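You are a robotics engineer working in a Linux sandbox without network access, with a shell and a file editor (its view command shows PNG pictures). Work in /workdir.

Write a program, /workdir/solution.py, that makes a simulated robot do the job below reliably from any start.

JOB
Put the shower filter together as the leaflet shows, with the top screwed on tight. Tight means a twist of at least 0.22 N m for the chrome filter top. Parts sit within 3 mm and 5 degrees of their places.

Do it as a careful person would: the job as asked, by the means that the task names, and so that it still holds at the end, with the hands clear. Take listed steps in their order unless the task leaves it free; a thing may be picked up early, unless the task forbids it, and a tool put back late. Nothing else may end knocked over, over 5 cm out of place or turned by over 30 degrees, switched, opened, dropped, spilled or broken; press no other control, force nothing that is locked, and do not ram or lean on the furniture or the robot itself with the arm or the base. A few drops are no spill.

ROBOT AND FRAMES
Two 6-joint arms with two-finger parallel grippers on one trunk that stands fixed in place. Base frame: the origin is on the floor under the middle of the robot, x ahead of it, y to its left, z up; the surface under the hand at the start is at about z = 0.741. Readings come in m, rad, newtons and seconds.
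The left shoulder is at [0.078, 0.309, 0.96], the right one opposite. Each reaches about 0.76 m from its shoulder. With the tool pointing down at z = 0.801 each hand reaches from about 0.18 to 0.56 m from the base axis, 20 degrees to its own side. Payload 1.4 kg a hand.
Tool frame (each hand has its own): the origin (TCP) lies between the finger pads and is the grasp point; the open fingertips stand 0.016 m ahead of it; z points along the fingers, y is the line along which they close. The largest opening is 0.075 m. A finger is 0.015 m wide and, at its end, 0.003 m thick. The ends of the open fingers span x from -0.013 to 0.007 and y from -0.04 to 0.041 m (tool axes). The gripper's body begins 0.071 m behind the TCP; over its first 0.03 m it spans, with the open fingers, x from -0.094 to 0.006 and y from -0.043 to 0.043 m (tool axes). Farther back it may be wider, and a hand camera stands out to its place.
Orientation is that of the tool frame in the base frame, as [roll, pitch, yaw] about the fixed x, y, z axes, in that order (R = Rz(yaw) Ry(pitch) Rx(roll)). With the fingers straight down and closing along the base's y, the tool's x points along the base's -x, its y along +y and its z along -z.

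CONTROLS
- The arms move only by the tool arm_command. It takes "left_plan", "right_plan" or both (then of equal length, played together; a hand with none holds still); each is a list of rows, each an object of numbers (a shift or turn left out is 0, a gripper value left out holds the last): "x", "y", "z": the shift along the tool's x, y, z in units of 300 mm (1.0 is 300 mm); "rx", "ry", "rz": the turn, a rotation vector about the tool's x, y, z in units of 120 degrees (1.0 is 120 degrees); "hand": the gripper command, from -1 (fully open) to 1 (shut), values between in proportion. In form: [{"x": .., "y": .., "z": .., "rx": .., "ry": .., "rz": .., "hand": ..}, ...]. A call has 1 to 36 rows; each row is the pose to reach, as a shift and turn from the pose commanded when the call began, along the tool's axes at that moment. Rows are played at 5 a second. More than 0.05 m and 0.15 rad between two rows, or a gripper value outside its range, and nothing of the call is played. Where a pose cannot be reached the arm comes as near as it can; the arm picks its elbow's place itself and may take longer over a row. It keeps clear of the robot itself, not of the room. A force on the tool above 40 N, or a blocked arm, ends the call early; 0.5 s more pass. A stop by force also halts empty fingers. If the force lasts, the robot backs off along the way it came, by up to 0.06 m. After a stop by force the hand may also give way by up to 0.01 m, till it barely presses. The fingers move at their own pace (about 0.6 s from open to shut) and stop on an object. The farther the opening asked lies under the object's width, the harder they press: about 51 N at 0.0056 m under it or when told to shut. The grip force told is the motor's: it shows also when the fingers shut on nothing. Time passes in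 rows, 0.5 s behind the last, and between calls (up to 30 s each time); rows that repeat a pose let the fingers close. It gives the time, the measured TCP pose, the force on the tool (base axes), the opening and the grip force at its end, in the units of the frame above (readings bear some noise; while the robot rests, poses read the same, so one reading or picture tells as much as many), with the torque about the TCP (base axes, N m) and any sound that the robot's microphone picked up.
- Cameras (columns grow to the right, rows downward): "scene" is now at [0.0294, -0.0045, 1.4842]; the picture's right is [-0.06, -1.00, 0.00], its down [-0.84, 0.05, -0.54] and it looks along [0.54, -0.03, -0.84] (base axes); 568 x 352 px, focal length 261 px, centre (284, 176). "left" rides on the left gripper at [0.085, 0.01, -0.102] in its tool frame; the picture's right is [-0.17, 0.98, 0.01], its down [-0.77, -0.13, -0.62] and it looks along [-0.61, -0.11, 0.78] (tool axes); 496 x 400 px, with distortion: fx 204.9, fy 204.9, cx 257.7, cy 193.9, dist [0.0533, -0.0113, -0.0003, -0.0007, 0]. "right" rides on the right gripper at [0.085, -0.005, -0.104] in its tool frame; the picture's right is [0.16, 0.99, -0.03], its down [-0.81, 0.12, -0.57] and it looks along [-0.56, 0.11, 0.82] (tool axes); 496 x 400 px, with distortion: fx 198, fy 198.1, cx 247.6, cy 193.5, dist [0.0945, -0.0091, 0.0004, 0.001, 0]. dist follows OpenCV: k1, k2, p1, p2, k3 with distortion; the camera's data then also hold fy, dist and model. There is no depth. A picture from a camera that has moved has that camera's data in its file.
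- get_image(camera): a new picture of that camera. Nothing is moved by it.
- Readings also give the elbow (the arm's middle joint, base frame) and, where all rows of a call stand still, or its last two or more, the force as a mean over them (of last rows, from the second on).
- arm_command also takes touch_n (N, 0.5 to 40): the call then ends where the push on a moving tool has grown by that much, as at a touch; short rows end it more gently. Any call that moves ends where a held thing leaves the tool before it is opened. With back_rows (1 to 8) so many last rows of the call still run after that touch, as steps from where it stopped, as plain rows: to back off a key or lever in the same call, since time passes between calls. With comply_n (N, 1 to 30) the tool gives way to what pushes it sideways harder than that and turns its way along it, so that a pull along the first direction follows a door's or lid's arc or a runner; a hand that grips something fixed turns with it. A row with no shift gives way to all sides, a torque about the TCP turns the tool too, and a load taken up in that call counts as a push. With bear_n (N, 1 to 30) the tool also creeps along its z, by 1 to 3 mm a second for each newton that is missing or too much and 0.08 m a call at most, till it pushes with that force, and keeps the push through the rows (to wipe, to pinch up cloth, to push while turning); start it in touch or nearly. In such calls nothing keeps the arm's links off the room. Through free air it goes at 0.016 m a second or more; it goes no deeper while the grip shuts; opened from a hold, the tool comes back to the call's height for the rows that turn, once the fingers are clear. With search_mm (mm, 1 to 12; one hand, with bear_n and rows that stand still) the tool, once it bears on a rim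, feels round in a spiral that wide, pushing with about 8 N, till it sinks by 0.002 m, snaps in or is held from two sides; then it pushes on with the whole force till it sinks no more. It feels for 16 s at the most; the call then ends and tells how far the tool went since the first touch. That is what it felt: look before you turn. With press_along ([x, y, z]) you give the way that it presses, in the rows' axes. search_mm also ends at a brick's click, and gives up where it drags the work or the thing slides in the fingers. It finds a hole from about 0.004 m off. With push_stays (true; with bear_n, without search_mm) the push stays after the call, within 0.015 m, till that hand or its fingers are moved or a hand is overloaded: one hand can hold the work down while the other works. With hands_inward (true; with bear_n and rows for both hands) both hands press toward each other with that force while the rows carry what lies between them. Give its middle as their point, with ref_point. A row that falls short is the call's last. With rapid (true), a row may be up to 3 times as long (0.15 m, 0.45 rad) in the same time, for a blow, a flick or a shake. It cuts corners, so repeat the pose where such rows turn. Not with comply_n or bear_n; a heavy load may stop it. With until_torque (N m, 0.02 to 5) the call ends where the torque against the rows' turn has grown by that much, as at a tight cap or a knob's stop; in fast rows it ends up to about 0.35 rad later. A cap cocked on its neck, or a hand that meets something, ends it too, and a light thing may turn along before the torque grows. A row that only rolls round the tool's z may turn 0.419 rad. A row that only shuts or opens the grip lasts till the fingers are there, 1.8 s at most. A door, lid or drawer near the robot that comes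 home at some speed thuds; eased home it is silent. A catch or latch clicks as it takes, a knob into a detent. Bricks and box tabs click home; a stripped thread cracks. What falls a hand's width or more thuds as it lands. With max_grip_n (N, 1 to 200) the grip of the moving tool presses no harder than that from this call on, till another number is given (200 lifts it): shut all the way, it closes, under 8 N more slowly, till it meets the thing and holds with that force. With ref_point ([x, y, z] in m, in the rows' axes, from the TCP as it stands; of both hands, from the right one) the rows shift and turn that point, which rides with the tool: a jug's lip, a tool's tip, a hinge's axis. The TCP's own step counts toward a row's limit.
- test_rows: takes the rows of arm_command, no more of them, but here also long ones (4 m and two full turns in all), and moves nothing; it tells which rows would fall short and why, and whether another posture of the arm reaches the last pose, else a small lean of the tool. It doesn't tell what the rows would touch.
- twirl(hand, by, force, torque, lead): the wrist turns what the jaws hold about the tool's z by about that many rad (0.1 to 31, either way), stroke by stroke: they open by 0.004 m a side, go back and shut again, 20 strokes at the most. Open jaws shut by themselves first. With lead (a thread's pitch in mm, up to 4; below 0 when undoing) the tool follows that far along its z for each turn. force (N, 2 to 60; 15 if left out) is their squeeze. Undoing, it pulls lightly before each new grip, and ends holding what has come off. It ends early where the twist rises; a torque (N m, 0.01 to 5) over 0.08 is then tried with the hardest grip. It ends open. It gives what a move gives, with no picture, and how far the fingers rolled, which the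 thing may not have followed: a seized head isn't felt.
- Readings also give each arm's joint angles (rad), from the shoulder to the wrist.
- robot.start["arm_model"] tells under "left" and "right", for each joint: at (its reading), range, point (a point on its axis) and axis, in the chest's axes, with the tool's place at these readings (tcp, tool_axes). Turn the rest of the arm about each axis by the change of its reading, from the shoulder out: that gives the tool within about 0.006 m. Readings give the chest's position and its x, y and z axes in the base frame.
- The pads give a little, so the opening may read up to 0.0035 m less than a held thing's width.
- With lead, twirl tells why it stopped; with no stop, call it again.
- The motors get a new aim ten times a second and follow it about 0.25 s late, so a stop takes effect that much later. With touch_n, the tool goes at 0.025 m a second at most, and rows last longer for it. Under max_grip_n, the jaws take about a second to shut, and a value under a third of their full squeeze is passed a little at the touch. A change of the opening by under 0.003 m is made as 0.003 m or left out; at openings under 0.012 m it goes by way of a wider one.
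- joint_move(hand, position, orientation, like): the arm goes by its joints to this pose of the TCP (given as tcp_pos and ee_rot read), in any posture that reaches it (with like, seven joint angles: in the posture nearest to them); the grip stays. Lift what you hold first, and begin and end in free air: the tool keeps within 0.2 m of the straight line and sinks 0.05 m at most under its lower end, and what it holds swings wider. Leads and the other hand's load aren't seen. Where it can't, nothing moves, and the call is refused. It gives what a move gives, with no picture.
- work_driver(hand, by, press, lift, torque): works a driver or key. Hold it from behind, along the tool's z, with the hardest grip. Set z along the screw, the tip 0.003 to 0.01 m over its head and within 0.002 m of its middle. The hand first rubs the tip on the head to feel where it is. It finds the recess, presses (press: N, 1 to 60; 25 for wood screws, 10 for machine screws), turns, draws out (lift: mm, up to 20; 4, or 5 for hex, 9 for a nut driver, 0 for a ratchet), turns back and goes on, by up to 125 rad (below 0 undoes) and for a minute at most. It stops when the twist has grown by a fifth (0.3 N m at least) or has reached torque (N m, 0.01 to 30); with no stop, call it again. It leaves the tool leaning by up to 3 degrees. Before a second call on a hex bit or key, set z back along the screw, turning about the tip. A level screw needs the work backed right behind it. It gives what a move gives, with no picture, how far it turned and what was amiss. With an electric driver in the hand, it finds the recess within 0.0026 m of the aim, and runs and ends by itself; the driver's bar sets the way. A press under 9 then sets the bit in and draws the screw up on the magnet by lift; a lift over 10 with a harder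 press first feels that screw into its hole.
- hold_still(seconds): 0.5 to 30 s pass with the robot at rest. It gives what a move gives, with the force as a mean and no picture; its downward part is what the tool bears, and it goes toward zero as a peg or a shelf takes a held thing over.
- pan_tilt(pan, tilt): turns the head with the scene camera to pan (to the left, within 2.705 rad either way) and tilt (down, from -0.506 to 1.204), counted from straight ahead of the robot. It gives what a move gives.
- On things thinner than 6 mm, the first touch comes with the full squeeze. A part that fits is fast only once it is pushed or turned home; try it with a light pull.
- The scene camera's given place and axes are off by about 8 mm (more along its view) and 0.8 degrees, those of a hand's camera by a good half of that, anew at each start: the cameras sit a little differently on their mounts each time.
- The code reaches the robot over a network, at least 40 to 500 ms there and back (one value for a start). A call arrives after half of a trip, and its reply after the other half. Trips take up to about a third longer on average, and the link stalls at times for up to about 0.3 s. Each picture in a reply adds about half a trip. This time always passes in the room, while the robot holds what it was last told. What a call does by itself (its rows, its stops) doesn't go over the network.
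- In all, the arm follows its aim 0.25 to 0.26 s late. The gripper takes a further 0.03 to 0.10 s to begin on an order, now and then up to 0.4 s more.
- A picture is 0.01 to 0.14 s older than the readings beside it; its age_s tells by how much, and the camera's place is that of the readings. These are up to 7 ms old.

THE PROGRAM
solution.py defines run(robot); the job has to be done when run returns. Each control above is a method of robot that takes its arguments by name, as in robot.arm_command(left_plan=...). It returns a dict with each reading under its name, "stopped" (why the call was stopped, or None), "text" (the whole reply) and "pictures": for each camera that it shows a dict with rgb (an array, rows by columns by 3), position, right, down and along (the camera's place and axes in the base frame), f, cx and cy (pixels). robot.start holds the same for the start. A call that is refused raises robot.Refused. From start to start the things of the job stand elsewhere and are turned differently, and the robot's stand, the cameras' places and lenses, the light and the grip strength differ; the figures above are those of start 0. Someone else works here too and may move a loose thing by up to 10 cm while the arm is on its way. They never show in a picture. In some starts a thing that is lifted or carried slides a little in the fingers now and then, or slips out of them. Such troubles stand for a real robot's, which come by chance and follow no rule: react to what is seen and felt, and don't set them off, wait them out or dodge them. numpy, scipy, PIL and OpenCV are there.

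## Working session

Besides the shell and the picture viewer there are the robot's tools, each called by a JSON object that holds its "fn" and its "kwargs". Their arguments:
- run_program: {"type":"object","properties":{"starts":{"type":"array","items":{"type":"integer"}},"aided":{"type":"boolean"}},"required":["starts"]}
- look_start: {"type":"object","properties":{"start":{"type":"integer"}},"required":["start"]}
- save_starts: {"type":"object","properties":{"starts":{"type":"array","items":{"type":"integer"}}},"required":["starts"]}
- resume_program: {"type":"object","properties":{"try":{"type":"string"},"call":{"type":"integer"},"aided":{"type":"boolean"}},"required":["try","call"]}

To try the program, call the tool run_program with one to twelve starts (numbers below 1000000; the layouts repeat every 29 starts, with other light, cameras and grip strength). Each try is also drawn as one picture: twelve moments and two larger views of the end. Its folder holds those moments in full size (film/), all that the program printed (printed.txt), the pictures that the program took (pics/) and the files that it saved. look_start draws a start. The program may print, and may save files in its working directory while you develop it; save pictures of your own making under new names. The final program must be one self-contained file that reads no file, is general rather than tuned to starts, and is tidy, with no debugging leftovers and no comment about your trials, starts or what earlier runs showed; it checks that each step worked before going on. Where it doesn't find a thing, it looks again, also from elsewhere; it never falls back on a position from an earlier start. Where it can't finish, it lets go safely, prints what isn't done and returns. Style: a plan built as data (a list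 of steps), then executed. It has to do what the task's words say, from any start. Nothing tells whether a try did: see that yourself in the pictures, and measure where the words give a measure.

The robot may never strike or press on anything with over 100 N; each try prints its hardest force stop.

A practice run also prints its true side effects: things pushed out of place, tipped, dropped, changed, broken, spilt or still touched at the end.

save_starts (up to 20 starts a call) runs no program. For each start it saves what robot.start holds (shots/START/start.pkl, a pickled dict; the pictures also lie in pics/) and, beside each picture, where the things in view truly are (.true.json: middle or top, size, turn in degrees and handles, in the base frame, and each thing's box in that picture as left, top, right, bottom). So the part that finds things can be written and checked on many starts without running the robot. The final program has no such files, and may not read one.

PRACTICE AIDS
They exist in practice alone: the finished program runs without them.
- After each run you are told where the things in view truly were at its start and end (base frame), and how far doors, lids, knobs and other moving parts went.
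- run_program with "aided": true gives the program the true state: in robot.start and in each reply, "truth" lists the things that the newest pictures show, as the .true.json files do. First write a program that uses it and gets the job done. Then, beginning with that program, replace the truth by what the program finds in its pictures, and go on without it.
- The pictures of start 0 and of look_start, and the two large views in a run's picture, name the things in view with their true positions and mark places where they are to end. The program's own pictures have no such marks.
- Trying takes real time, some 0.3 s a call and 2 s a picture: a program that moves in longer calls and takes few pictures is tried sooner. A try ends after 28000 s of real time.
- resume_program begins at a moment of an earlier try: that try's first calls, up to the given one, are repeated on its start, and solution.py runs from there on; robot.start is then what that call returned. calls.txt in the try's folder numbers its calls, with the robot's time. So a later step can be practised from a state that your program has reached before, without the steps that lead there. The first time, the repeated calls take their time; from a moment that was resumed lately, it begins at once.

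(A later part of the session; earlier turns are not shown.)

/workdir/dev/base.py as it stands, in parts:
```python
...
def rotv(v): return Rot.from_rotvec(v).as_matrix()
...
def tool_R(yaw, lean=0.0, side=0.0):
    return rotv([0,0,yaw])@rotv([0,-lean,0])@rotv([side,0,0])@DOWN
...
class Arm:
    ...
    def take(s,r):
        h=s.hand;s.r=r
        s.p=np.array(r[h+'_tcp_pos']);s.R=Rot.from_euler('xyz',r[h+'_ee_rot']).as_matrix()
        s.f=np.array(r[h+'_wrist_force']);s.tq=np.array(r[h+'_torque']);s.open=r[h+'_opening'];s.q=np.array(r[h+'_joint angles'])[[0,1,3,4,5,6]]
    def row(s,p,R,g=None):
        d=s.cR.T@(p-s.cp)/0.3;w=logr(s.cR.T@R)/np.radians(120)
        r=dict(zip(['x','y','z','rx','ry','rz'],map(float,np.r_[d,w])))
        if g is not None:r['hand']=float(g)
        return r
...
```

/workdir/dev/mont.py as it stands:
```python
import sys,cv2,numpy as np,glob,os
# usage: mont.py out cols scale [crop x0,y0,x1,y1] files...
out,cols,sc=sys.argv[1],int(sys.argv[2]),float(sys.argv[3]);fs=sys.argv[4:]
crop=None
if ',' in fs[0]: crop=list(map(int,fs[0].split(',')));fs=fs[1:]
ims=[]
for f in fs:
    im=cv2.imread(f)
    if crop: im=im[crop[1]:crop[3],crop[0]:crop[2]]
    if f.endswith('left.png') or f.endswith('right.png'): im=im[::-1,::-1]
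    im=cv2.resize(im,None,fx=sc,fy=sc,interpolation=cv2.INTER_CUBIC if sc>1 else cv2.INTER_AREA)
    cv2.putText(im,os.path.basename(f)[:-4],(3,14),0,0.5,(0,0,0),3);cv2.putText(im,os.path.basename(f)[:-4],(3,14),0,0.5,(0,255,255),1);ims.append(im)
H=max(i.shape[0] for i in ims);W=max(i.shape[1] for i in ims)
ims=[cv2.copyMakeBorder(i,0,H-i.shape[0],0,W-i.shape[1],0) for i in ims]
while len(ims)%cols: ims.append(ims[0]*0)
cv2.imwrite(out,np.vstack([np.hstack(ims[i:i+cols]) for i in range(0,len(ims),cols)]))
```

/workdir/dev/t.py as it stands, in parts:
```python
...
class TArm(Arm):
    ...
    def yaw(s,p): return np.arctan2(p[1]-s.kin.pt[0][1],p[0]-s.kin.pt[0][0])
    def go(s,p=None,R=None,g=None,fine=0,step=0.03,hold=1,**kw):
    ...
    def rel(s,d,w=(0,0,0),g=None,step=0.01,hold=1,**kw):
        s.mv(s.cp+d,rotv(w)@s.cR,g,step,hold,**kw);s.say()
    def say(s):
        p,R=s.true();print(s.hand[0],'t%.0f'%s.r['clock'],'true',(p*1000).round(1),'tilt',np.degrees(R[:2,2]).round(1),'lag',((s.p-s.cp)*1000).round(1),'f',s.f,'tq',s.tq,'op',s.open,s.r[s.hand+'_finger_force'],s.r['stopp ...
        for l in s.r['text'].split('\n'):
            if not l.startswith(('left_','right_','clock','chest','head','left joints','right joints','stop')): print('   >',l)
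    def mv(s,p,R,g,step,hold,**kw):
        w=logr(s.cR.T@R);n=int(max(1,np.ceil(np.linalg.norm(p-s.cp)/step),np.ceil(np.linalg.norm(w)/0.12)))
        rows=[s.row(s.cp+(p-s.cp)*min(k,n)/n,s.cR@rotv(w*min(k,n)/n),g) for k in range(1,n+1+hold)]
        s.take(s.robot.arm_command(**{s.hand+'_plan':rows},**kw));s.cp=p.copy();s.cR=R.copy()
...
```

View /workdir/view/a.png

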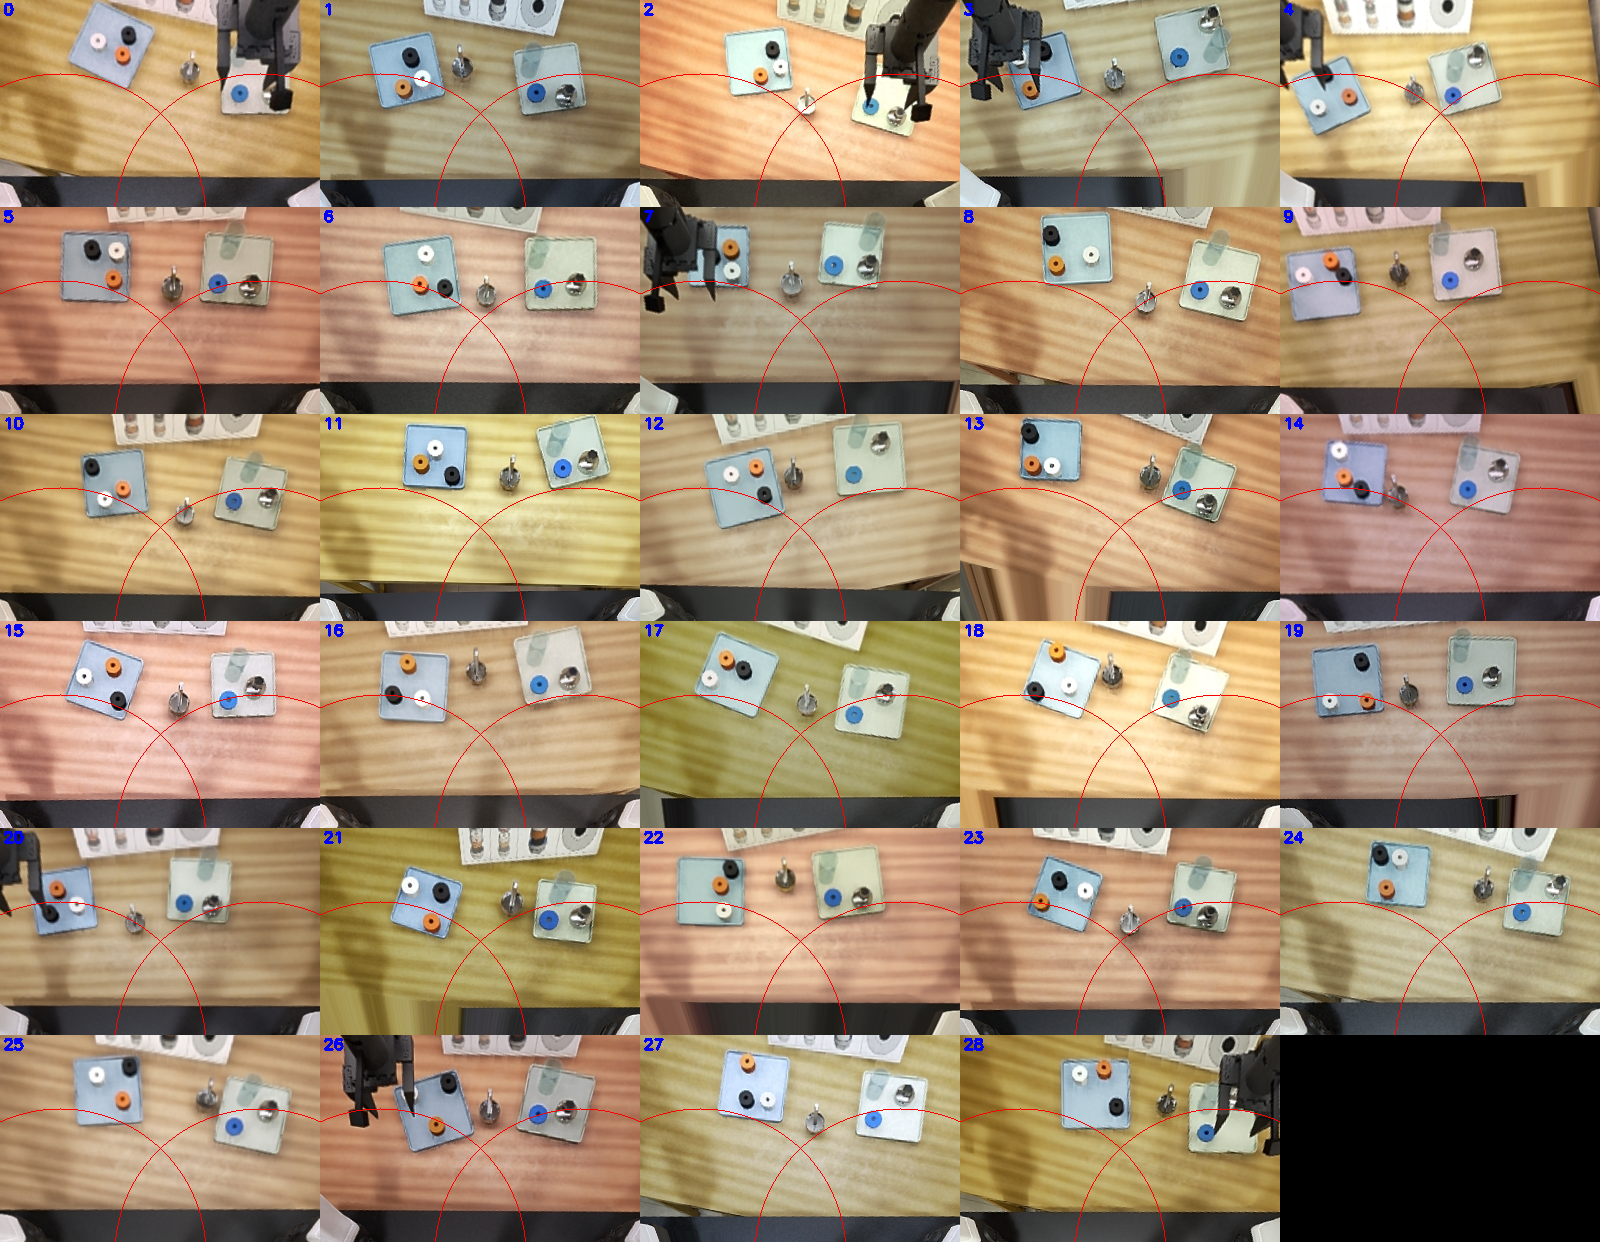

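```bash
cd /workdir && cat > dev/p2lib.py <<'E'
LOG=[]
def snap(robot,A,tag,*names):
    r=robot.get_image(camera=A.hand);out={}
    LOG.append(dict(tag=tag,hand=A.hand,pic=r['pictures'][A.hand],truth=r['truth'],read={k:v for k,v in A.r.items() if k not in('pictures','text','truth')}))
    for k in ('foot','washer','mineral','cotton','carbon','shell','top'):
        for t in r['truth']:
            if k in t['name']:
                out[k]=t;t['c']=np.array(t['centre'])
                if k in names: print('   T',k,t['centre'],'yaw',t['yaw'],'tilt',t['tilt'],t['foot_top_z'])
    return out
W=np.array([0.31,0,0.837])
def watch(A,f):
    y=A.yaw(f);u=np.array([np.cos(y),np.sin(y),0]);A.go(np.r_[f[:2],0.84]-0.125*u,tool_R(y,0.7),g=-1)
def move_foot(robot,R):
    f=np.array([0.43,-0.014,0.837])
    R.go(f+0.04*Z,tool_R(R.yaw(f),0.1),g=0,fine=1)
    R.go(f-0.025*Z,fine=3,step=0.015)
    R.go(g=1,hold=5)
    R.rel(0.025*Z)
    R.go(W-0.002*Z,tool_R(R.yaw(W),0.1),step=0.015)
    R.rel(-0.033*Z,step=0.006)
    R.go(g=0,hold=4)
    R.rel(0.1*Z,step=0.02)
    return snap(robot,R,'foot','foot')['foot']['c']
def pick(robot,A,name,c,lean,ahead,n=20):
    Rt=tool_R(A.yaw(c),lean);p=c-Rt[:,2]*ahead
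    A.go(p+0.1*Z,Rt,g=-1);A.go(p+0.04*Z,fine=1);snap(robot,A,'over '+name)
    A.go(p+0.005*Z,step=0.01);A.go(p,fine=3)
    A.go(g=1,hold=6,max_grip_n=n);snap(robot,A,'grip '+name,name)
    A.go(np.r_[p[:2],0.93]-[0.03,0,0]);snap(robot,A,'lift '+name,name)
def approach(A,cp,cR):
    lat=cR[:,1]
    rows=[A.row(cp+[0,0,0.03]+lat*0.012,cR)]*2+[A.row(cp+[0,0,0.03*k]+lat*0.012*l,cR) for k,l in((.75,.6),(.5,.2),(.25,0),(0,0),(0,0))]
    A.take(A.robot.arm_command(**{A.hand+'_plan':rows}));A.cp=cp.copy();A.cR=cR
def thread(robot,A,B,name,f,lean,z,tries=6):
    A.go(np.r_[f[:2],z+0.02],tool_R(A.yaw(f),lean));cp=A.cp-0.005*Z
    for k in range(tries):
        approach(A,cp,A.cR);T=snap(robot,A,'hover '+name);e=T['foot']['c']-T[name]['c'];e[2]=T['foot']['foot_top_z'][1]+0.004-T[name]['foot_top_z'][0]
        print('hover err',e*1000,'tilt',T[name]['tilt'])
        if np.abs(e[:2]).max()<0.0015 and abs(e[2])<0.004:
            snap(robot,B,'hover '+name);z0=T[name]['c'][2];p0=A.p
            A.rel(-0.016*Z,step=0.004);T=snap(robot,B,'peck '+name,name,'foot');print('   moved',(A.p-p0)*1000)
            if T[name]['foot_top_z'][0]<0.833: return True
            A.rel(0.03*Z)
        cp=cp+e
    return False
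E
cat > dev/p2.py <<'E'
def run(robot):
  try:
    R=TArm(robot,'right');L=TArm(robot,'left')
    f=move_foot(robot,R)
    pick(robot,R,'washer',np.array([0.453, -0.177, 0.7505]),0.3,0.008)
    watch(L,f)
    if not thread(robot,R,L,'washer',f,0.3,0.86,10): return
    for k in range(3):
        R.rel(-0.02*Z,step=0.005);snap(robot,L,'down','washer','foot')
    R.go(g=-0.7,hold=4);snap(robot,L,'rel','washer','foot')
    R.rel(0.13*Z,step=0.015);snap(robot,R,'rel','washer','foot')
  finally: pickle.dump(LOG,open('log.pkl','wb'))
E
cat dev/base.py dev/model6.py dev/t.py dev/p2lib.py dev/p2.py > solution.py
```

```text
(no output)
```

{"fn": "run_program", "kwargs": {"starts": [6], "aided": true}}

```text
start 6: the program ran to its end; ended at 77 s after 57 calls; force stops 0; side effects: none; picture: runs/009_start6/film.png
truly, at the start (base frame, m): chrome filter foot middle [0.43, -0.014, 0.786], turned -143.0 degrees; blue sealing washer middle [0.453, -0.177, 0.751], turned -64.0 degrees; mineral cartridge middle [0.459, 0.173, 0.751], turned -120.0 degrees; cotton cartridge middle [0.544, 0.156, 0.751], turned -134.0 degrees; carbon cartridge middle [0.452, 0.103, 0.751], turned 24.0 degrees; clear filter shell middle [0.539, -0.159, 0.773], turned -168.0 degrees; chrome filter top middle [0.466, -0.271, 0.759], turned 52.0 degrees; green filter tray middle [0.5, -0.229, 0.741], turned -89.0 degrees; blue cartridge tray middle [0.493, 0.171, 0.741], turned -82.0 degrees
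truly, at the end (base frame, m): chrome filter foot middle [0.307, 0.003, 0.786], turned -130.0 degrees; blue sealing washer middle [0.307, 0.004, 0.756], turned -14.0 degrees; mineral cartridge middle [0.459, 0.173, 0.751], turned -120.0 degrees; cotton cartridge middle [0.544, 0.156, 0.751], turned -134.0 degrees; carbon cartridge middle [0.452, 0.103, 0.751], turned 24.0 degrees; clear filter shell middle [0.539, -0.159, 0.773], turned -168.0 degrees; chrome filter top middle [0.466, -0.271, 0.759], turned 52.0 degrees; blue cartridge tray middle [0.493, 0.171, 0.741], turned -82.0 degrees; green filter tray middle [0.5, -0.228, 0.741], turned -89.0 degrees; filter leaflet middle [0.742, 0.024, 0.86], turned -99.0 degrees
hover err [  8.  -3. -24.] tilt 2
hover err [-1.  1.  0.] tilt 2
r t52 true [316.7   0.2 851.7] tilt [11.3 13.5] lag [ 0.7  2.7 16.7] f [ 0.  -0.5  6.7] tq [0.   0.07 0.  ] op 0.0471 17.2 
   T foot [0.309, 0.002, 0.786] yaw -130.0 tilt 1 [0.734, 0.838]
   T washer [0.311, 0.001, 0.84] yaw -30.0 tilt 2 [0.837, 0.843]
   moved [ 0.6  1.1 -5.1]
r t54 true [313.3  -4.6 856.2] tilt [10.2 12.2] lag [-2.8 -2.3 -8.9] f [-0.1  0.5 -1.2] tq [0.02 0.01 0.04] op 0.0471 16.7 
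hover err [0. 0. 0.] tilt 2
r t59 true [315.5   0.4 849.7] tilt [11.2 13.5] lag [-0.   2.7 14.5] f [-0.2  0.   5.5] tq [-0.05  0.09 -0.02] op 0.0471 17.1 
   T foot [0.309, 0.001, 0.786] yaw -130.0 tilt 0 [0.734, 0.837]
   T washer [0.309, 0.002, 0.838] yaw -30.0 tilt 2 [0.835, 0.841]
   moved [ 0.3  0.9 -7.4]
r t60 true [311.2  -4.3 854.5] tilt [ 9.9 12.1] lag [ -3.6  -2.5 -10.1] f [-0.9 -0.8 -2.4] tq [ 0.05 -0.05  0.01] op 0.0471 17.7 
hover err [0. 0. 0.] tilt 2
r t65 true [314.4   0.1 839.6] tilt [11.  13.3] lag [-0.3  1.9  4.2] f [0.3 1.4 0.8] tq [-0.01 -0.03 -0.02] op 0.0495 21.8 
   T foot [0.309, 0.001, 0.786] yaw -130.0 tilt 0 [0.734, 0.837]
   T washer [0.309, 0.001, 0.827] yaw -30.0 tilt 2 [0.824, 0.831]
   moved [  0.    0.2 -17.5]
r t67 true [314.1  -0.9 819.7] tilt [10.7 13.1] lag [-0.1  2.4  4.8] f [-0.7  1.4  0.8] tq [-0.03  0.02 -0.02] op 0.0495 21.6 
   T foot [0.309, 0.001, 0.786] yaw -130.0 tilt 0 [0.734, 0.837]
   T washer [0.309, 0.001, 0.808] yaw -30.0 tilt 2 [0.804, 0.812]
r t69 true [314.   -0.4 800.8] tilt [10.7 13.2] lag [-0.1  2.6  5.7] f [0.  0.5 1.4] tq [-0.04  0.02  0.01] op 0.0495 22.0 
   T foot [0.309, 0.001, 0.786] yaw -130.0 tilt 0 [0.734, 0.837]
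   T washer [0.309, 0.001, 0.789] yaw -30.0 tilt 2 [0.785, 0.792]
r t72 true [314.   -0.5 784.1] tilt [10.8 13.3] lag [-0.1  3.   8.3] f [-1.  -0.7  3.2] tq [-0.08 -0.04 -0.04] op 0.0495 21.7 
   T foot [0.309, 0.001, 0.786] yaw -130.0 tilt 0 [0.734, 0.837]
   T washer [0.31, 0.001, 0.772] yaw -30.0 tilt 2 [0.768, 0.775]
r t74 true [316.3  -0.8 784.3] tilt [11.3 13.3] lag [2.1 2.8 8.8] f [-0.5 -0.9  3.4] tq [0.01 0.1  0.03] op 0.0636 0.0 
   T foot [0.307, 0.004, 0.786] yaw -131.0 tilt 0 [0.734, 0.837]
   T washer [0.308, 0.004, 0.77] yaw -30.0 tilt 4 [0.765, 0.774]
r t77 true [315.5  -3.2 896.6] tilt [10.3 12.3] lag [-0.8 -2.6 -8.2] f [ 0.2 -0.3 -1.2] tq [ 0.05 -0.04 -0.02] op 0.0636 0.1 
   T foot [0.307, 0.003, 0.786] yaw -130.0 tilt 0 [0.734, 0.837]
   T washer [0.307, 0.004, 0.756] yaw -14.0 tilt 0 [0.754, 0.758]
```

```bash
cd /workdir && head -24 runs/009_start6/printed.txt; python3 dev/mont.py view/a.png 4 0.9 $(ls runs/009_start6/pics/*.png | tail -12)
```

```text
r t5 true [430.4 -12.4 878.2] tilt [4.9 4. ] lag [-0.8  1.1  3.7] f [-2.9 -2.7 -0.7] tq [ 0.06 -0.03 -0.04] op 0.0381 0.1 
r t10 true [429.1 -13.7 811. ] tilt [4.9 3.9] lag [-0.4  1.9  6.8] f [-0.6 -0.9  0.6] tq [-0.02  0.05 -0.04] op 0.0381 0.1 
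r t12 true [430.6 -14.5 810.4] tilt [5.1 3.9] lag [0.8 1.7 6.3] f [ 0.7 -0.8  0.6] tq [-0.02  0.05 -0.04] op 0.0108 50.7 
r t14 true [425.2 -18.8 816.7] tilt [3.6 2.7] lag [ -4.5  -2.6 -12.1] f [-1.7 -1.7 -3.7] tq [ 0.02 -0.02 -0.05] op 0.0108 51.2 
r t16 true [308.3  -3.4 825.3] tilt [2.5 3.4] lag [ -1.8  -3.1 -10. ] f [ 2.1  1.6 -2.8] tq [0.01 0.03 0.  ] op 0.0108 51.1 
r t18 true [309.    0.1 812.5] tilt [3.5 4.6] lag [ 0.5  0.7 10.8] f [0.6 0.  5.8] tq [ 0.11  0.11 -0.03] op 0.0108 50.6 
r t20 true [309.2  -0.9 807.6] tilt [3.5 4.6] lag [0.1 0.1 5.4] f [ 0.5 -0.1  0.7] tq [-0.08  0.03  0.04] op 0.0376 0.1 
r t22 true [310.4  -1.  893.3] tilt [2.7 3.6] lag [-0.9 -2.2 -8.8] f [-0.1 -0.7 -1.2] tq [ 0.07 -0.04  0.04] op 0.0376 0.1 
   T foot [0.309, 0.001, 0.786] yaw -130.0 tilt 0 [0.734, 0.837]
r t25 true [ 449.2 -177.1  863.1] tilt [16.4  4.9] lag [-1.9  0.6  4.5] f [ 1.  -0.1  1.5] tq [-0.01  0.05  0.02] op 0.0748 0.0 
r t28 true [ 451.9 -177.1  798.8] tilt [16.7  5. ] lag [2.5 1.  5.5] f [-0.3  0.4  1.9] tq [0.   0.05 0.02] op 0.0748 0.1 
r t30 true [ 453.6 -176.6  768.6] tilt [16.5  4.9] lag [3.  1.5 6. ] f [ 0.3  0.  -0.2] tq [-0.04  0.03  0.  ] op 0.0748 0.0 
r t34 true [ 451.8 -177.5  759.7] tilt [16.8  4.9] lag [ 6.7  1.4 10.1] f [0.1 0.  6.5] tq [0.23 0.12 0.03] op 0.0746 0.1 
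r t38 true [ 452.8 -177.2  759.7] tilt [17.3  5.4] lag [ 7.4  1.8 10. ] f [ 1.1 -1.4  5.6] tq [ 0.19  0.18 -0.02] op 0.0482 17.7 
   T washer [0.453, -0.176, 0.751] yaw -63.0 tilt 0 [0.748, 0.753]
r t40 true [ 419.1 -178.5  921.6] tilt [15.1  5.1] lag [-1.6 -1.  -8.1] f [-0.3 -1.2 -1.4] tq [0.03 0.   0.01] op 0.0471 17.4 
   T washer [0.413, -0.178, 0.911] yaw -63.0 tilt 3 [0.907, 0.915]
l t43 true [247.6 227.5 891.3] tilt [ 20.5 -16.8] lag [ 13.3 125.1  51.2] f [-0.2  1.3  0.7] tq [ 0.    0.05 -0.02] op 0.075 0.0 
   > left hand out of reach, approached as far as the arm can: row 9 (row 9: the arm would meet the robot's body; short by 0.017 m and 0.052 rad)
r t45 true [306.2  -3.3 880.9] tilt [10.4 12.8] lag [-2.5 -4.7  0.5] f [-2.1 -3.2 -1.1] tq [-0.05  0.01  0.01] op 0.0471 17.0 
hover err [  8.  -3. -24.] tilt 2
hover err [-1.  1.  0.] tilt 2
r t52 true [316.7   0.2 851.7] tilt [11.3 13.5] lag [ 0.7  2.7 16.7] f [ 0.  -0.5  6.7] tq [0.   0.07 0.  ] op 0.0471 17.2 
   T foot [0.309, 0.002, 0.786] yaw -130.0 tilt 1 [0.734, 0.838]
```

View /workdir/view/a.png

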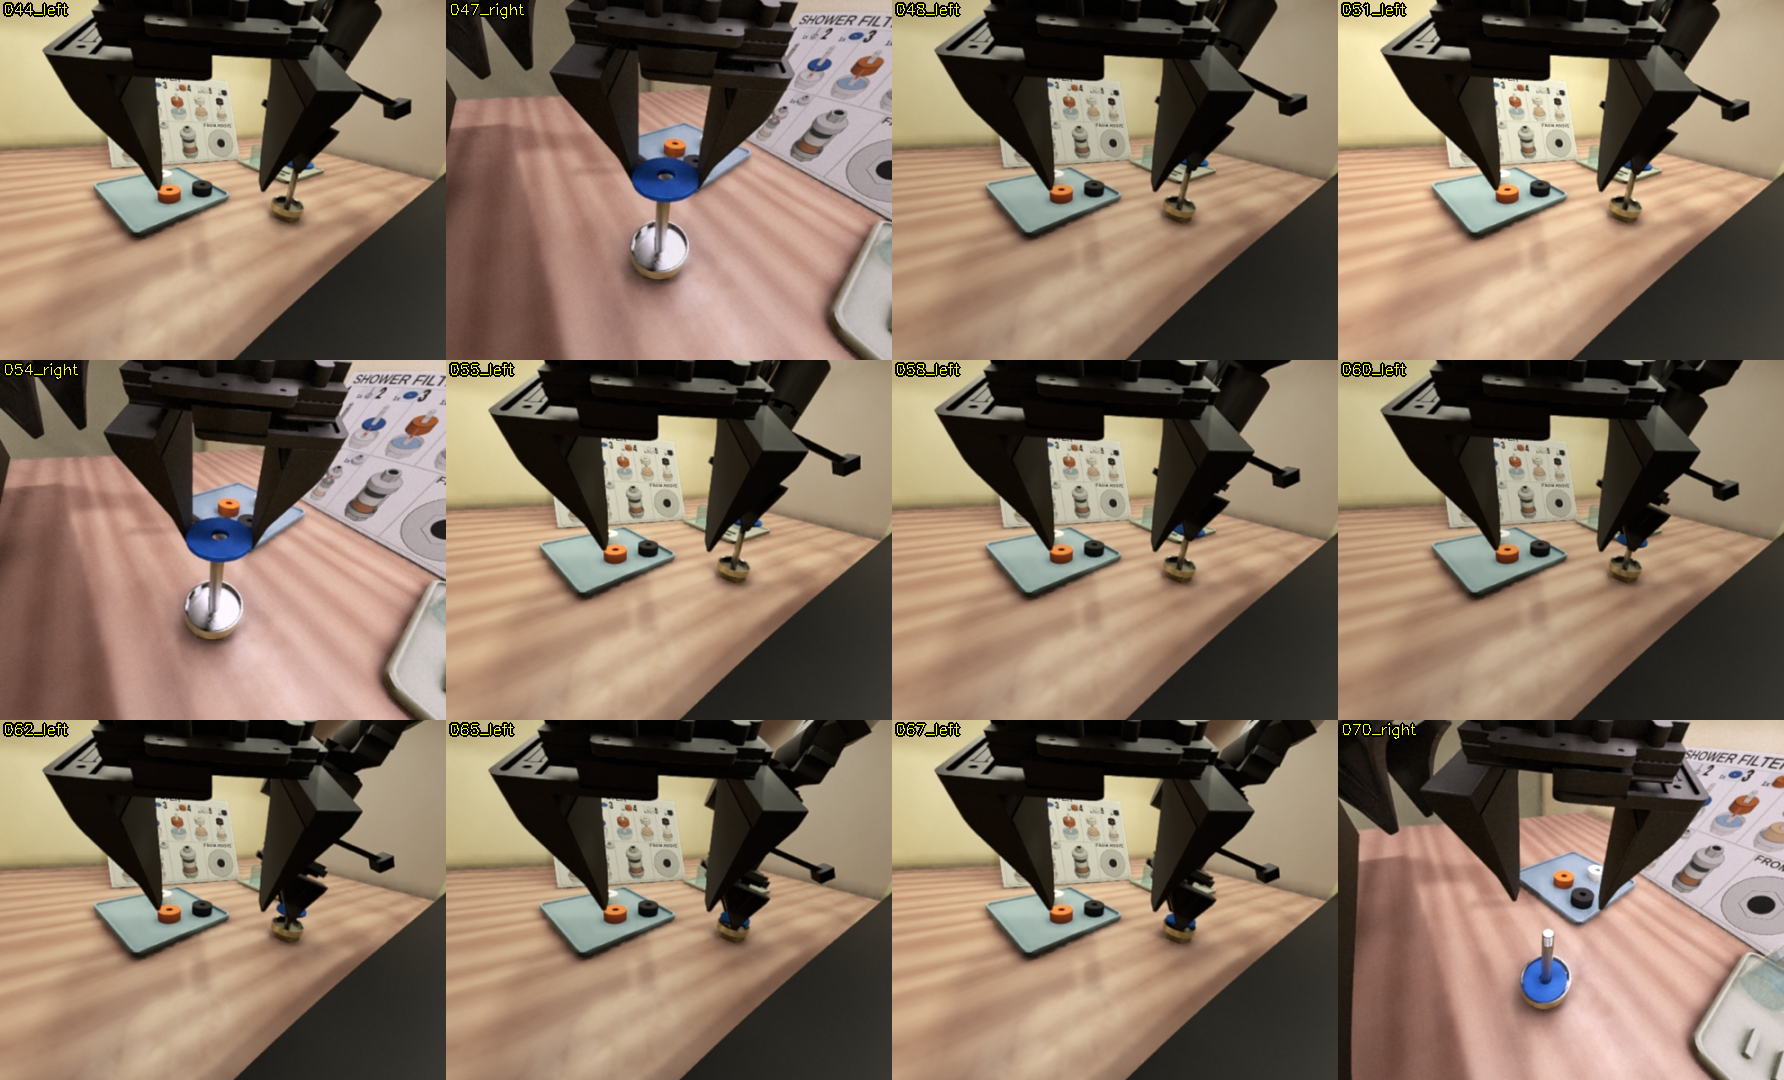

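```bash
cd /workdir && cat >> dev/p2lib.py <<'E'
def probe(A,p,R):
    r=A.robot.test_rows(**{A.hand+'_plan':[A.row(np.array(p),R)]});return r['text']
def sync(A,p,R):
    r=A.robot.joint_move(hand=A.hand,position=[float(v) for v in p],orientation=[float(v) for v in Rot.from_matrix(R).as_euler('xyz')]);A.take(r);A.cp=np.array(p,float);A.cR=R;A.say()
E
cat > dev/p3.py <<'E'
def run(robot):
  try:
    print(list(robot.start))
    R=TArm(robot,'right');L=TArm(robot,'left')
    sync(R,[0.28,-0.33,0.95],tool_R(0));sync(L,[0.30,0.2,0.95],tool_R(-0.4,0.3))
    L.rel([0,0,0]);L.rel(-0.02*Z);L.rel(0.02*Z)
    first=True
    for wx in (0.31,0.34):
      for az in (0.9,1.15,1.4):
        o=[]
        for lean in (0.3,0.5,0.7):
          for z in (0.80,0.84,0.88):
            u=np.array([np.cos(az),-np.sin(az),0]);t=probe(L,np.array([wx,0,z])-0.125*u,tool_R(-az,lean))
            if first:print(t);first=False
            o.append('B' if 'body' in t else 'x' if 'short by' in t else '.')
          o.append(' ')
        print(wx,az,''.join(o))
    print(t)
    f=np.array([0.307,0.003,0.786])
    pick(robot,L,'mineral',np.array([0.459, 0.173, 0.751]),0.3,0.011)
    L.go(np.r_[f[:2],0.89],tool_R(L.yaw(f),0.3));cp=L.cp-0.005*Z
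    for k in range(3):
        approach(L,cp,L.cR);T=snap(robot,L,'hover mineral');e=T['foot']['c']-T['mineral']['c'];e[2]=T['foot']['foot_top_z'][1]+0.004-T['mineral']['foot_top_z'][0];cp=cp+e
    for d in ([3,0],[-3,0],[0,3],[0,-3],[2,0],[-2,0],[0,2],[0,-2],[1,0],[-1,0],[0,1],[0,-1],[0,0]):
        approach(L,cp+np.r_[d,0]/1000,L.cR);T=snap(robot,L,'hover mineral');e=T['mineral']['c']-T['foot']['c'];p0=L.p
        L.mv(L.cp-0.016*Z,L.cR,None,0.004,1);U=snap(robot,L,'peck mineral')
        print(d,'off',e[:2]*1000,'tcp',p0[:2]*1000,'moved',(L.p-p0)*1000,'f',L.f,'tilt',U['mineral']['tilt'],U['mineral']['foot_top_z'][0],'foot',U['foot']['centre'],U['foot']['tilt'])
        L.mv(L.cp+0.04*Z,L.cR,None,0.006,1)
  finally: pickle.dump(LOG,open('log.pkl','wb'))
E
cat dev/base.py dev/model6.py dev/t.py dev/p2lib.py dev/p3.py > solution.py
```

```text
(no output)
```

{"fn": "resume_program", "kwargs": {"try": "009_start6", "call": 57, "aided": true}}

```text
start 6: the program ran to its end; ended at 206 s after 143 calls; force stops 0; side effects: filter mineral is still touched; picture: runs/010_start6/film.png
truly, at the start (base frame, m): chrome filter foot middle [0.43, -0.014, 0.786], turned -143.0 degrees; blue sealing washer middle [0.453, -0.177, 0.751], turned -64.0 degrees; mineral cartridge middle [0.459, 0.173, 0.751], turned -120.0 degrees; cotton cartridge middle [0.544, 0.156, 0.751], turned -134.0 degrees; carbon cartridge middle [0.452, 0.103, 0.751], turned 24.0 degrees; clear filter shell middle [0.539, -0.159, 0.773], turned -168.0 degrees; chrome filter top middle [0.466, -0.271, 0.759], turned 52.0 degrees; green filter tray middle [0.5, -0.229, 0.741], turned -89.0 degrees; blue cartridge tray middle [0.493, 0.171, 0.741], turned -82.0 degrees
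truly, at the end (base frame, m): chrome filter foot middle [0.306, 0.005, 0.786], turned -130.0 degrees; blue sealing washer middle [0.305, 0.005, 0.756], turned -13.0 degrees; mineral cartridge middle [0.304, 0.005, 0.861], turned -153.0 degrees; cotton cartridge middle [0.544, 0.156, 0.751], turned -134.0 degrees; carbon cartridge middle [0.452, 0.103, 0.751], turned 24.0 degrees; clear filter shell middle [0.539, -0.159, 0.773], turned -168.0 degrees; chrome filter top middle [0.466, -0.271, 0.759], turned 52.0 degrees; blue cartridge tray middle [0.493, 0.171, 0.741], turned -82.0 degrees; green filter tray middle [0.5, -0.228, 0.741], turned -89.0 degrees; filter leaflet middle [0.742, 0.024, 0.86], turned -99.0 degrees
l t97 true [455.8 172.9 802.8] tilt [16.5 -5.5] lag [ 2.7 -3.   6. ] f [ 0.  -0.4  1.7] tq [ 0.01  0.06 -0.05] op 0.075 0.1 
l t99 true [458.4 171.2 773.5] tilt [16.6 -5.5] lag [ 2.5 -2.   6.2] f [ 0.1 -0.3  1.6] tq [-0.06  0.04  0.02] op 0.075 0.1 
l t102 true [455.8 173.8 762. ] tilt [16.5 -5.5] lag [ 1.8 -3.2  5.8] f [ 0.  -0.7  0.9] tq [-0.01  0.01  0.02] op 0.075 0.0 
l t106 true [455.8 175.1 761.2] tilt [16.4 -5.4] lag [ 2.  -1.9  5.1] f [-1.9  1.1  2.2] tq [-0.01  0.04  0.05] op 0.0422 17.2 
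   T mineral [0.459, 0.172, 0.751] yaw -120.0 tilt 0 [0.741, 0.762]
l t108 true [423.9 174.8 921.6] tilt [15.2 -5.4] lag [-2.   1.1 -8.5] f [ 0.3  0.3 -2.6] tq [-0.06 -0.02 -0.01] op 0.0422 16.7 
   T mineral [0.422, 0.174, 0.909] yaw -120.0 tilt 2 [0.897, 0.92]
l t111 true [302.5   7.8 889. ] tilt [ 10.2 -12.4] lag [-4.   4.5 -0.7] f [-1.8  2.1 -1.2] tq [ 0.04  0.04 -0.02] op 0.0422 16.4 
[3, 0] off [ 3. -1.] tcp [311.2  16. ] moved [-0.2 -0.7 -4.1] f [0.2 0.8 9.3] tilt 1 0.837 foot [0.307, 0.003, 0.786] 0
[-3, 0] off [-3. -1.] tcp [304.9  16.2] moved [ 1.  -2.1 -3.8] f [-1.  0.  9.] tilt 1 0.837 foot [0.308, 0.003, 0.786] 1
[0, 3] off [0. 2.] tcp [308.4  18.5] moved [  0.1  -1.2 -16. ] f [-0.3 -0.6  0.4] tilt 1 0.825 foot [0.307, 0.003, 0.786] 0
[0, -3] off [ 0. -5.] tcp [307.7  13.2] moved [ 0.6 -1.6 -3.3] f [1.2 0.1 8.7] tilt 1 0.837 foot [0.307, 0.005, 0.786] 1
[2, 0] off [ 2. -3.] tcp [310.3  15.5] moved [ 0.7 -1.4 -4.2] f [-0.2 -0.3  9.3] tilt 4 0.835 foot [0.307, 0.005, 0.786] 0
[-2, 0] off [-2. -3.] tcp [306.1  15.1] moved [ 3.6 -3.9 -3.6] f [ 0.2 -0.7  7.6] tilt 3 0.836 foot [0.308, 0.004, 0.786] 2
[0, 2] off [ 0. -1.] tcp [308.3  17.6] moved [ -0.4  -0.3 -17. ] f [ 0.5 -0.4  1.5] tilt 5 0.822 foot [0.307, 0.005, 0.786] 0
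[0, -2] off [ 0. -6.] tcp [308.5  12.4] moved [ 2.4 -2.4 -4.4] f [0.7 0.8 8. ] tilt 4 0.835 foot [0.308, 0.004, 0.786] 1
[1, 0] off [ 1. -2.] tcp [309.   15.5] moved [ -1.1   1.4 -16.1] f [0.8 2.1 1. ] tilt 6 0.822 foot [0.307, 0.005, 0.786] 0
[-1, 0] off [ 0. -3.] tcp [307.7  15.1] moved [ -0.7   1.6 -16.9] f [-0.1  0.2  0. ] tilt 6 0.821 foot [0.306, 0.005, 0.786] 0
[0, 1] off [ 2. -1.] tcp [308.9  16.9] moved [ -2.    0.6 -17. ] f [-0.7  0.8  0.4] tilt 6 0.822 foot [0.306, 0.005, 0.786] 0
[0, -1] off [ 1. -4.] tcp [307.9  14.4] moved [ 2.4 -3.3 -4.2] f [-0.9  1.4  7.2] tilt 4 0.835 foot [0.306, 0.005, 0.786] 0
[0, 0] off [ 1. -3.] tcp [308.4  15.3] moved [ -1.9   2.  -16.8] f [0.4 0.1 0.8] tilt 6 0.821 foot [0.306, 0.005, 0.786] 0
```

```bash
cd /workdir && head -22 runs/010_start6/printed.txt | cut -c1-420
```

```text
['stopped', 'text', 'clock', 'left_tcp_pos', 'left_ee_rot', 'left_wrist_force', 'left_torque', 'left_opening', 'left_finger_force', 'left_joint angles', 'left_elbow', 'right_tcp_pos', 'right_ee_rot', 'right_wrist_force', 'right_torque', 'right_opening', 'right_finger_force', 'right_joint angles', 'right_elbow', 'chest position', 'chest axes', 'head pan, tilt', 'taken', 'truth', 'pictures', 'arm_model']
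r t78 true [ 287.7 -329.3  952.9] tilt [1.1 0.4] lag [ 4.  -0.9 -0.9] f [ 1.2 -0.5  0.7] tq [ 0.01 -0.06 -0.06] op 0.0636 0.1 
l t80 true [301.7 194.8 957.6] tilt [17.  -8.6] lag [-2.7  1.4 -2.2] f [-2.9  1.5 -1.3] tq [-0.03 -0.02 -0.04] op 0.075 0.1 
l t81 true [301.9 194.1 957.2] tilt [17.  -8.4] lag [-2.3  0.9 -2.6] f [-1.3  1.2 -1.2] tq [ 0.   -0.04 -0.01] op 0.075 0.1 
l t82 true [304.7 192.9 944. ] tilt [17.6 -8.6] lag [ 0.2 -0.6  3.8] f [-0.3  0.8 -0.2] tq [ 0.    0.04 -0.06] op 0.075 0.0 
l t84 true [302.8 193.7 955.8] tilt [16.8 -8.3] lag [-1.8  0.9 -4.6] f [-0.2  0.1 -1.3] tq [-0.03  0.   -0.04] op 0.075 0.1 
every row is in reach
0.31 0.9 ... B.. B.. 
0.31 1.15 ... ... ... 
0.31 1.4 ... ... ... 
0.34 0.9 ... ... B.. 
0.34 1.15 ... ... ... 
0.34 1.4 ... ... ... 
every row is in reach
l t95 true [449.2 174.5 862.6] tilt [15.3 -5.3] lag [-6.3  0.8  1.3] f [-2.9  0.3 -0.9] tq [ 0.02  0.04 -0.04] op 0.075 0.1 
l t97 true [455.8 172.9 802.8] tilt [16.5 -5.5] lag [ 2.7 -3.   6. ] f [ 0.  -0.4  1.7] tq [ 0.01  0.06 -0.05] op 0.075 0.1 
l t99 true [458.4 171.2 773.5] tilt [16.6 -5.5] lag [ 2.5 -2.   6.2] f [ 0.1 -0.3  1.6] tq [-0.06  0.04  0.02] op 0.075 0.1 
l t102 true [455.8 173.8 762. ] tilt [16.5 -5.5] lag [ 1.8 -3.2  5.8] f [ 0.  -0.7  0.9] tq [-0.01  0.01  0.02] op 0.075 0.0 
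l t106 true [455.8 175.1 761.2] tilt [16.4 -5.4] lag [ 2.  -1.9  5.1] f [-1.9  1.1  2.2] tq [-0.01  0.04  0.05] op 0.0422 17.2 
   T mineral [0.459, 0.172, 0.751] yaw -120.0 tilt 0 [0.741, 0.762]
l t108 true [423.9 174.8 921.6] tilt [15.2 -5.4] lag [-2.   1.1 -8.5] f [ 0.3  0.3 -2.6] tq [-0.06 -0.02 -0.01] op 0.0422 16.7 
   T mineral [0.422, 0.174, 0.909] yaw -120.0 tilt 2 [0.897, 0.92]
```

```bash
cd /workdir && python3 - <<'E'
s=open('dev/t.py').read()
s=s.replace("        s.say()\n    def rel","        if VERB or s.r['stopped'] or 'reach' in s.r['text']: s.say()\n    def rel")+"VERB=False\n"
open('dev/t.py','w').write(s)
E
cat >> dev/p2lib.py <<'E'
def thread2(robot,A,name,f,lean,z,zc,tries=6,depth=0.004,Rt=None):
    A.go(np.r_[f[:2],z],tool_R(A.yaw(f),lean) if Rt is None else Rt);T=snap(robot,A,'high '+name);cp=A.cp+np.r_[(T['foot']['c']-T[name]['c'])[:2],zc+0.004-T[name]['foot_top_z'][0]]
    for k in range(tries):
        approach(A,cp,A.cR);T=snap(robot,A,'hover '+name);e=T['foot']['c']-T[name]['c'];e[2]=zc+0.004-T[name]['foot_top_z'][0]
        print('hover err',e*1000,'tilt',T[name]['tilt'])
        if np.abs(e[:2]).max()<0.0015 and abs(e[2])<0.004:
            p0=A.p
            A.rel(-0.016*Z,step=0.004);T=snap(robot,A,'peck '+name,name);print('   moved',(A.p-p0)*1000)
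            if T[name]['foot_top_z'][0]<zc-depth: return T[name]['foot_top_z'][0]
            A.rel(0.03*Z)
        cp=cp+e
    raise Exception('no')
E
cat > dev/p4.py <<'E'
def run(robot):
  try:
    R=TArm(robot,'right');L=TArm(robot,'left')
    sync(R,[0.28,-0.33,0.95],tool_R(0));sync(L,[0.30,0.2,0.95],tool_R(-0.4,0.3))
    f=np.array([0.307,0.003,0.786]);seat=0.7585
    for name,c,lean in (('mineral',[0.459, 0.173, 0.751],0.2),('cotton',[0.544, 0.156, 0.751],0.5),('carbon',[0.452, 0.103, 0.751],0.3)):
        pick(robot,L,name,np.array(c),lean,0.011,10)
        z=thread2(robot,L,name,f,lean,0.90,0.837)
        L.rel((seat-z)*Z,step=0.006);snap(robot,L,'down '+name,name)
        L.go(g=-0.5,hold=4);L.rel((0.90-L.p[2])*Z,step=0.015);f=snap(robot,L,'rel '+name,name,'foot')['foot']['c']
    L.go([0.28,0.33,0.95],tool_R(0))
    pick(robot,R,'shell',np.array([0.539, -0.159, 0.79]),0.3,0.0,10)
    z=thread2(robot,R,'shell',f,0.3,0.92,0.822);seat=0.7585
    R.rel((seat-z-0.004)*Z,step=0.006);snap(robot,R,'down shell','shell')
    R.go(g=-0.8,hold=4);R.rel((0.90-R.p[2])*Z,step=0.015);f=snap(robot,R,'rel shell','shell','foot')['foot']['c']
  finally: pickle.dump(LOG,open('log.pkl','wb'))
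E
sed -i "s/f=snap(robot,L,'rel '+name,name,'foot')\['foot'\]\['c'\]/f=snap(robot,L,'rel '+name,name,'foot')['foot']['c'];seat+=0.021/" dev/p4.py
cat dev/base.py dev/model6.py dev/t.py dev/p2lib.py dev/p4.py > solution.py
```

```text
(no output)
```

{"fn": "resume_program", "kwargs": {"try": "009_start6", "call": 57, "aided": true}}

```text
start 6: the program ran to its end; ended at 223 s after 109 calls; force stops 0; side effects: none; picture: runs/011_start6/film.png
truly, at the start (base frame, m): chrome filter foot middle [0.43, -0.014, 0.786], turned -143.0 degrees; blue sealing washer middle [0.453, -0.177, 0.751], turned -64.0 degrees; mineral cartridge middle [0.459, 0.173, 0.751], turned -120.0 degrees; cotton cartridge middle [0.544, 0.156, 0.751], turned -134.0 degrees; carbon cartridge middle [0.452, 0.103, 0.751], turned 24.0 degrees; clear filter shell middle [0.539, -0.159, 0.773], turned -168.0 degrees; chrome filter top middle [0.466, -0.271, 0.759], turned 52.0 degrees; green filter tray middle [0.5, -0.229, 0.741], turned -89.0 degrees; blue cartridge tray middle [0.493, 0.171, 0.741], turned -82.0 degrees
truly, at the end (base frame, m): chrome filter foot middle [0.303, 0.001, 0.786], turned -132.0 degrees; blue sealing washer middle [0.302, 0.002, 0.756], turned -16.0 degrees; mineral cartridge middle [0.303, 0.001, 0.769], turned -154.0 degrees; cotton cartridge middle [0.303, 0.001, 0.79], turned -168.0 degrees; carbon cartridge middle [0.303, 0.001, 0.811], turned 0.0 degrees; clear filter shell middle [0.304, 0.001, 0.791], turned -133.0 degrees; chrome filter top middle [0.466, -0.271, 0.759], turned 52.0 degrees; blue cartridge tray middle [0.493, 0.171, 0.741], turned -82.0 degrees; green filter tray middle [0.5, -0.228, 0.741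], turned -89.0 degrees; filter leaflet middle [0.742, 0.024, 0.86], turned -99.0 degrees
0 tilt 2 [0.9, 0.923]
hover err [-1.  0. -9.] tilt 1
hover err [0. 0. 1.] tilt 1
l t142 true [303.5   6.6 849.9] tilt [ 17.3 -21.5] lag [ 1.2 -0.7  4.8] f [0.2 0.2 0.8] tq [ 0.06  0.03 -0.02] op 0.0436 7.9 
   T cotton [0.303, 0.001, 0.836] yaw -168.0 tilt 1 [0.825, 0.847]
   moved [  0.7  -0.6 -15.7]
l t145 true [301.5   6.6 803.6] tilt [ 17.1 -21.4] lag [ 0.3 -1.2  5. ] f [-0.1  0.9  1.3] tq [-0.03 -0.02 -0.01] op 0.0436 8.7 
   T cotton [0.303, 0.001, 0.79] yaw -168.0 tilt 1 [0.779, 0.801]
l t149 true [301.9   8.7 897.4] tilt [ 16.8 -20.8] lag [-1.4  2.8 -6.8] f [ 0.8  1.2 -1.9] tq [-0.02 -0.02 -0.02] op 0.0565 0.1 
   T foot [0.303, 0.001, 0.786] yaw -132.0 tilt 0 [0.734, 0.837]
   T cotton [0.303, 0.001, 0.79] yaw -168.0 tilt 0 [0.779, 0.8]
   T carbon [0.451, 0.102, 0.751] yaw 24.0 tilt 0 [0.741, 0.762]
   T carbon [0.416, 0.104, 0.912] yaw 24.0 tilt 2 [0.901, 0.924]
hover err [-2.  0. -6.] tilt 1
hover err [0. 0. 0.] tilt 1
l t176 true [303.9   4.7 845.9] tilt [ 10.8 -13.3] lag [ 1.1 -0.2  4.6] f [0.2 0.2 1.1] tq [ 0.02  0.03 -0.02] op 0.0429 8.3 
   T carbon [0.303, 0.001, 0.835] yaw 0.0 tilt 1 [0.824, 0.846]
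   moved [  0.1  -0.7 -16.9]
l t178 true [302.6   5.  822.3] tilt [ 10.6 -13.1] lag [ 0.9 -0.3  4.7] f [0.3 0.8 1.6] tq [0.   0.01 0.  ] op 0.0429 8.3 
   T carbon [0.303, 0.001, 0.811] yaw 0.0 tilt 1 [0.8, 0.823]
l t182 true [302.4   6.6 893.6] tilt [ 10.1 -12.7] lag [-0.2  2.5 -7.4] f [ 0.   1.  -0.7] tq [-0.01 -0.02  0.01] op 0.0561 0.1 
   T foot [0.303, 0.001, 0.786] yaw -132.0 tilt 0 [0.734, 0.837]
   T carbon [0.303, 0.001, 0.811] yaw 0.0 tilt 0 [0.8, 0.822]
   T shell [0.539, -0.157, 0.774] yaw -168.0 tilt 1 [0.741, 0.807]
   T shell [0.504, -0.159, 0.903] yaw -168.0 tilt 2 [0.869, 0.937]
hover err [ 2. -2. -9.] tilt 1
hover err [-2.  0.  0.] tilt 2
hover err [ 0.  0. -1.] tilt 2
r t215 true [306.8  -1.9 862.8] tilt [10.9 13.5] lag [-0.1  1.4  5. ] f [-0.2  0.1  0.9] tq [-0.06  0.01 -0.01] op 0.0515 10.4 
   T shell [0.302, 0.001, 0.843] yaw -133.0 tilt 2 [0.81, 0.877]
   moved [ -0.2  -0.2 -17.2]
r t218 true [305.5  -2.6 809.3] tilt [10.7 13.4] lag [0.5 3.3 8.3] f [ 0.1 -0.5  2.4] tq [ 0.04  0.05 -0.02] op 0.0515 10.9 
   T shell [0.303, 0.002, 0.791] yaw -133.0 tilt 1 [0.758, 0.825]
r t222 true [305.   -4.6 888.9] tilt [10.1 12.6] lag [-2.2 -1.6 -8.5] f [-1.1 -0.2 -1.5] tq [0.02 0.   0.04] op 0.0673 0.0 
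   T foot [0.303, 0.001, 0.786] yaw -132.0 tilt 0 [0.734, 0.837]
   T shell [0.304, 0.001, 0.791] yaw -133.0 tilt 0 [0.758, 0.824]
```

```bash
cd /workdir && cat > dev/p5.py <<'E'
def run(robot):
  try:
    R=TArm(robot,'right');L=TArm(robot,'left')
    sync(R,[0.30,-0.05,0.92],tool_R(0.8,.3))
    f=np.array([0.303,0.001,0.786])
    u=np.array([np.cos(1.2),-np.sin(1.2),0]);sync(L,np.r_[f[:2],.9]-0.16*u,tool_R(-1.2,0.8));L.go(np.r_[f[:2],.81]-0.14*u,tool_R(-1.2,0.8),g=-1)
    pick(robot,R,'top',np.array([0.466, -0.271, 0.7615]),0.1,0.0,20)
    z=thread2(robot,R,'top',f,0.1,0.90,0.837)
    snap(robot,L,'down top')
    R.rel(-0.016*Z,step=0.004);snap(robot,L,'down top','top')
    R.go(g=-1,hold=4);R.rel((0.88-R.p[2])*Z,step=0.015);T=snap(robot,R,'rel top','top','foot');snap(robot,L,'rel top')
    c=np.r_[T['top']['c'][:2],T['top']['foot_top_z'][0]+0.012]
    R.go(c+0.04*Z,tool_R(R.yaw(f))@rotv([0,0,-1.0]),fine=2);R.go(c,step=0.01,fine=3);R.say()
    for k in range(6):
        R.go(g=1,hold=5,max_grip_n=20)
        R.take(robot.arm_command(right_plan=[{}]*2+[{'rz':0.2*k/2.0944} for k in range(1,11)],bear_n=10));R.say();snap(robot,L,'turn','top','foot')
        R.take(robot.arm_command(right_plan=[{'hand':-1}]*3+[{'rz':-0.2*k/2.0944} for k in range(1,11)]));R.say()
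  finally: pickle.dump(LOG,open('log.pkl','wb'))
E
cat dev/base.py dev/model6.py dev/t.py dev/p2lib.py dev/p5.py > solution.py
```

```text
(no output)
```

{"fn": "resume_program", "kwargs": {"try": "011_start6", "call": 109, "aided": true}}

```text
start 6: the program crashed; ended at 147 s after 1 calls; force stops 0; side effects: the hand isn't clear of filter mineral; picture: runs/012_start6/film.png
truly, at the start (base frame, m): chrome filter foot middle [0.43, -0.014, 0.786], turned -143.0 degrees; blue sealing washer middle [0.453, -0.177, 0.751], turned -64.0 degrees; mineral cartridge middle [0.459, 0.173, 0.751], turned -120.0 degrees; cotton cartridge middle [0.544, 0.156, 0.751], turned -134.0 degrees; carbon cartridge middle [0.452, 0.103, 0.751], turned 24.0 degrees; clear filter shell middle [0.539, -0.159, 0.773], turned -168.0 degrees; chrome filter top middle [0.466, -0.271, 0.759], turned 52.0 degrees; green filter tray middle [0.5, -0.229, 0.741], turned -89.0 degrees; blue cartridge tray middle [0.493, 0.171, 0.741], turned -82.0 degrees
truly, at the end (base frame, m): chrome filter foot middle [0.303, 0.001, 0.786], turned -132.0 degrees; blue sealing washer middle [0.302, 0.002, 0.756], turned -16.0 degrees; mineral cartridge middle [0.303, 0.001, 0.769], turned -154.0 degrees; cotton cartridge middle [0.303, 0.001, 0.79], turned -168.0 degrees; carbon cartridge middle [0.452, 0.103, 0.751], turned 24.0 degrees; clear filter shell middle [0.539, -0.159, 0.773], turned -168.0 degrees; chrome filter top middle [0.466, -0.271, 0.759], turned 52.0 degrees; blue cartridge tray middle [0.493, 0.171, 0.741], turned -82.0 degrees; green filter tray middle [0.5, -0.228, 0.741], turned -89.0 degrees; filter leaflet middle [0.742, 0.024, 0.86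], turned -99.0 degrees
Traceback (most recent call last):
  File "solution.py", line 164, in run
    sync(R,[0.30,-0.05,0.92],tool_R(0.8,.3))
    ~~~~^^^^^^^^^^^^^^^^^^^^^^^^^^^^^^^^^^^^
  File "solution.py", line 148, in sync
    r=A.robot.joint_move(hand=A.hand,position=[float(v) for v in p],orientation=[float(v) for v in Rot.from_matrix(R).as_euler('xyz')]);A.take(r);A.cp=np.array(p,float);A.cR=R;A.say()
Refused: it found no way there; nothing moved
```

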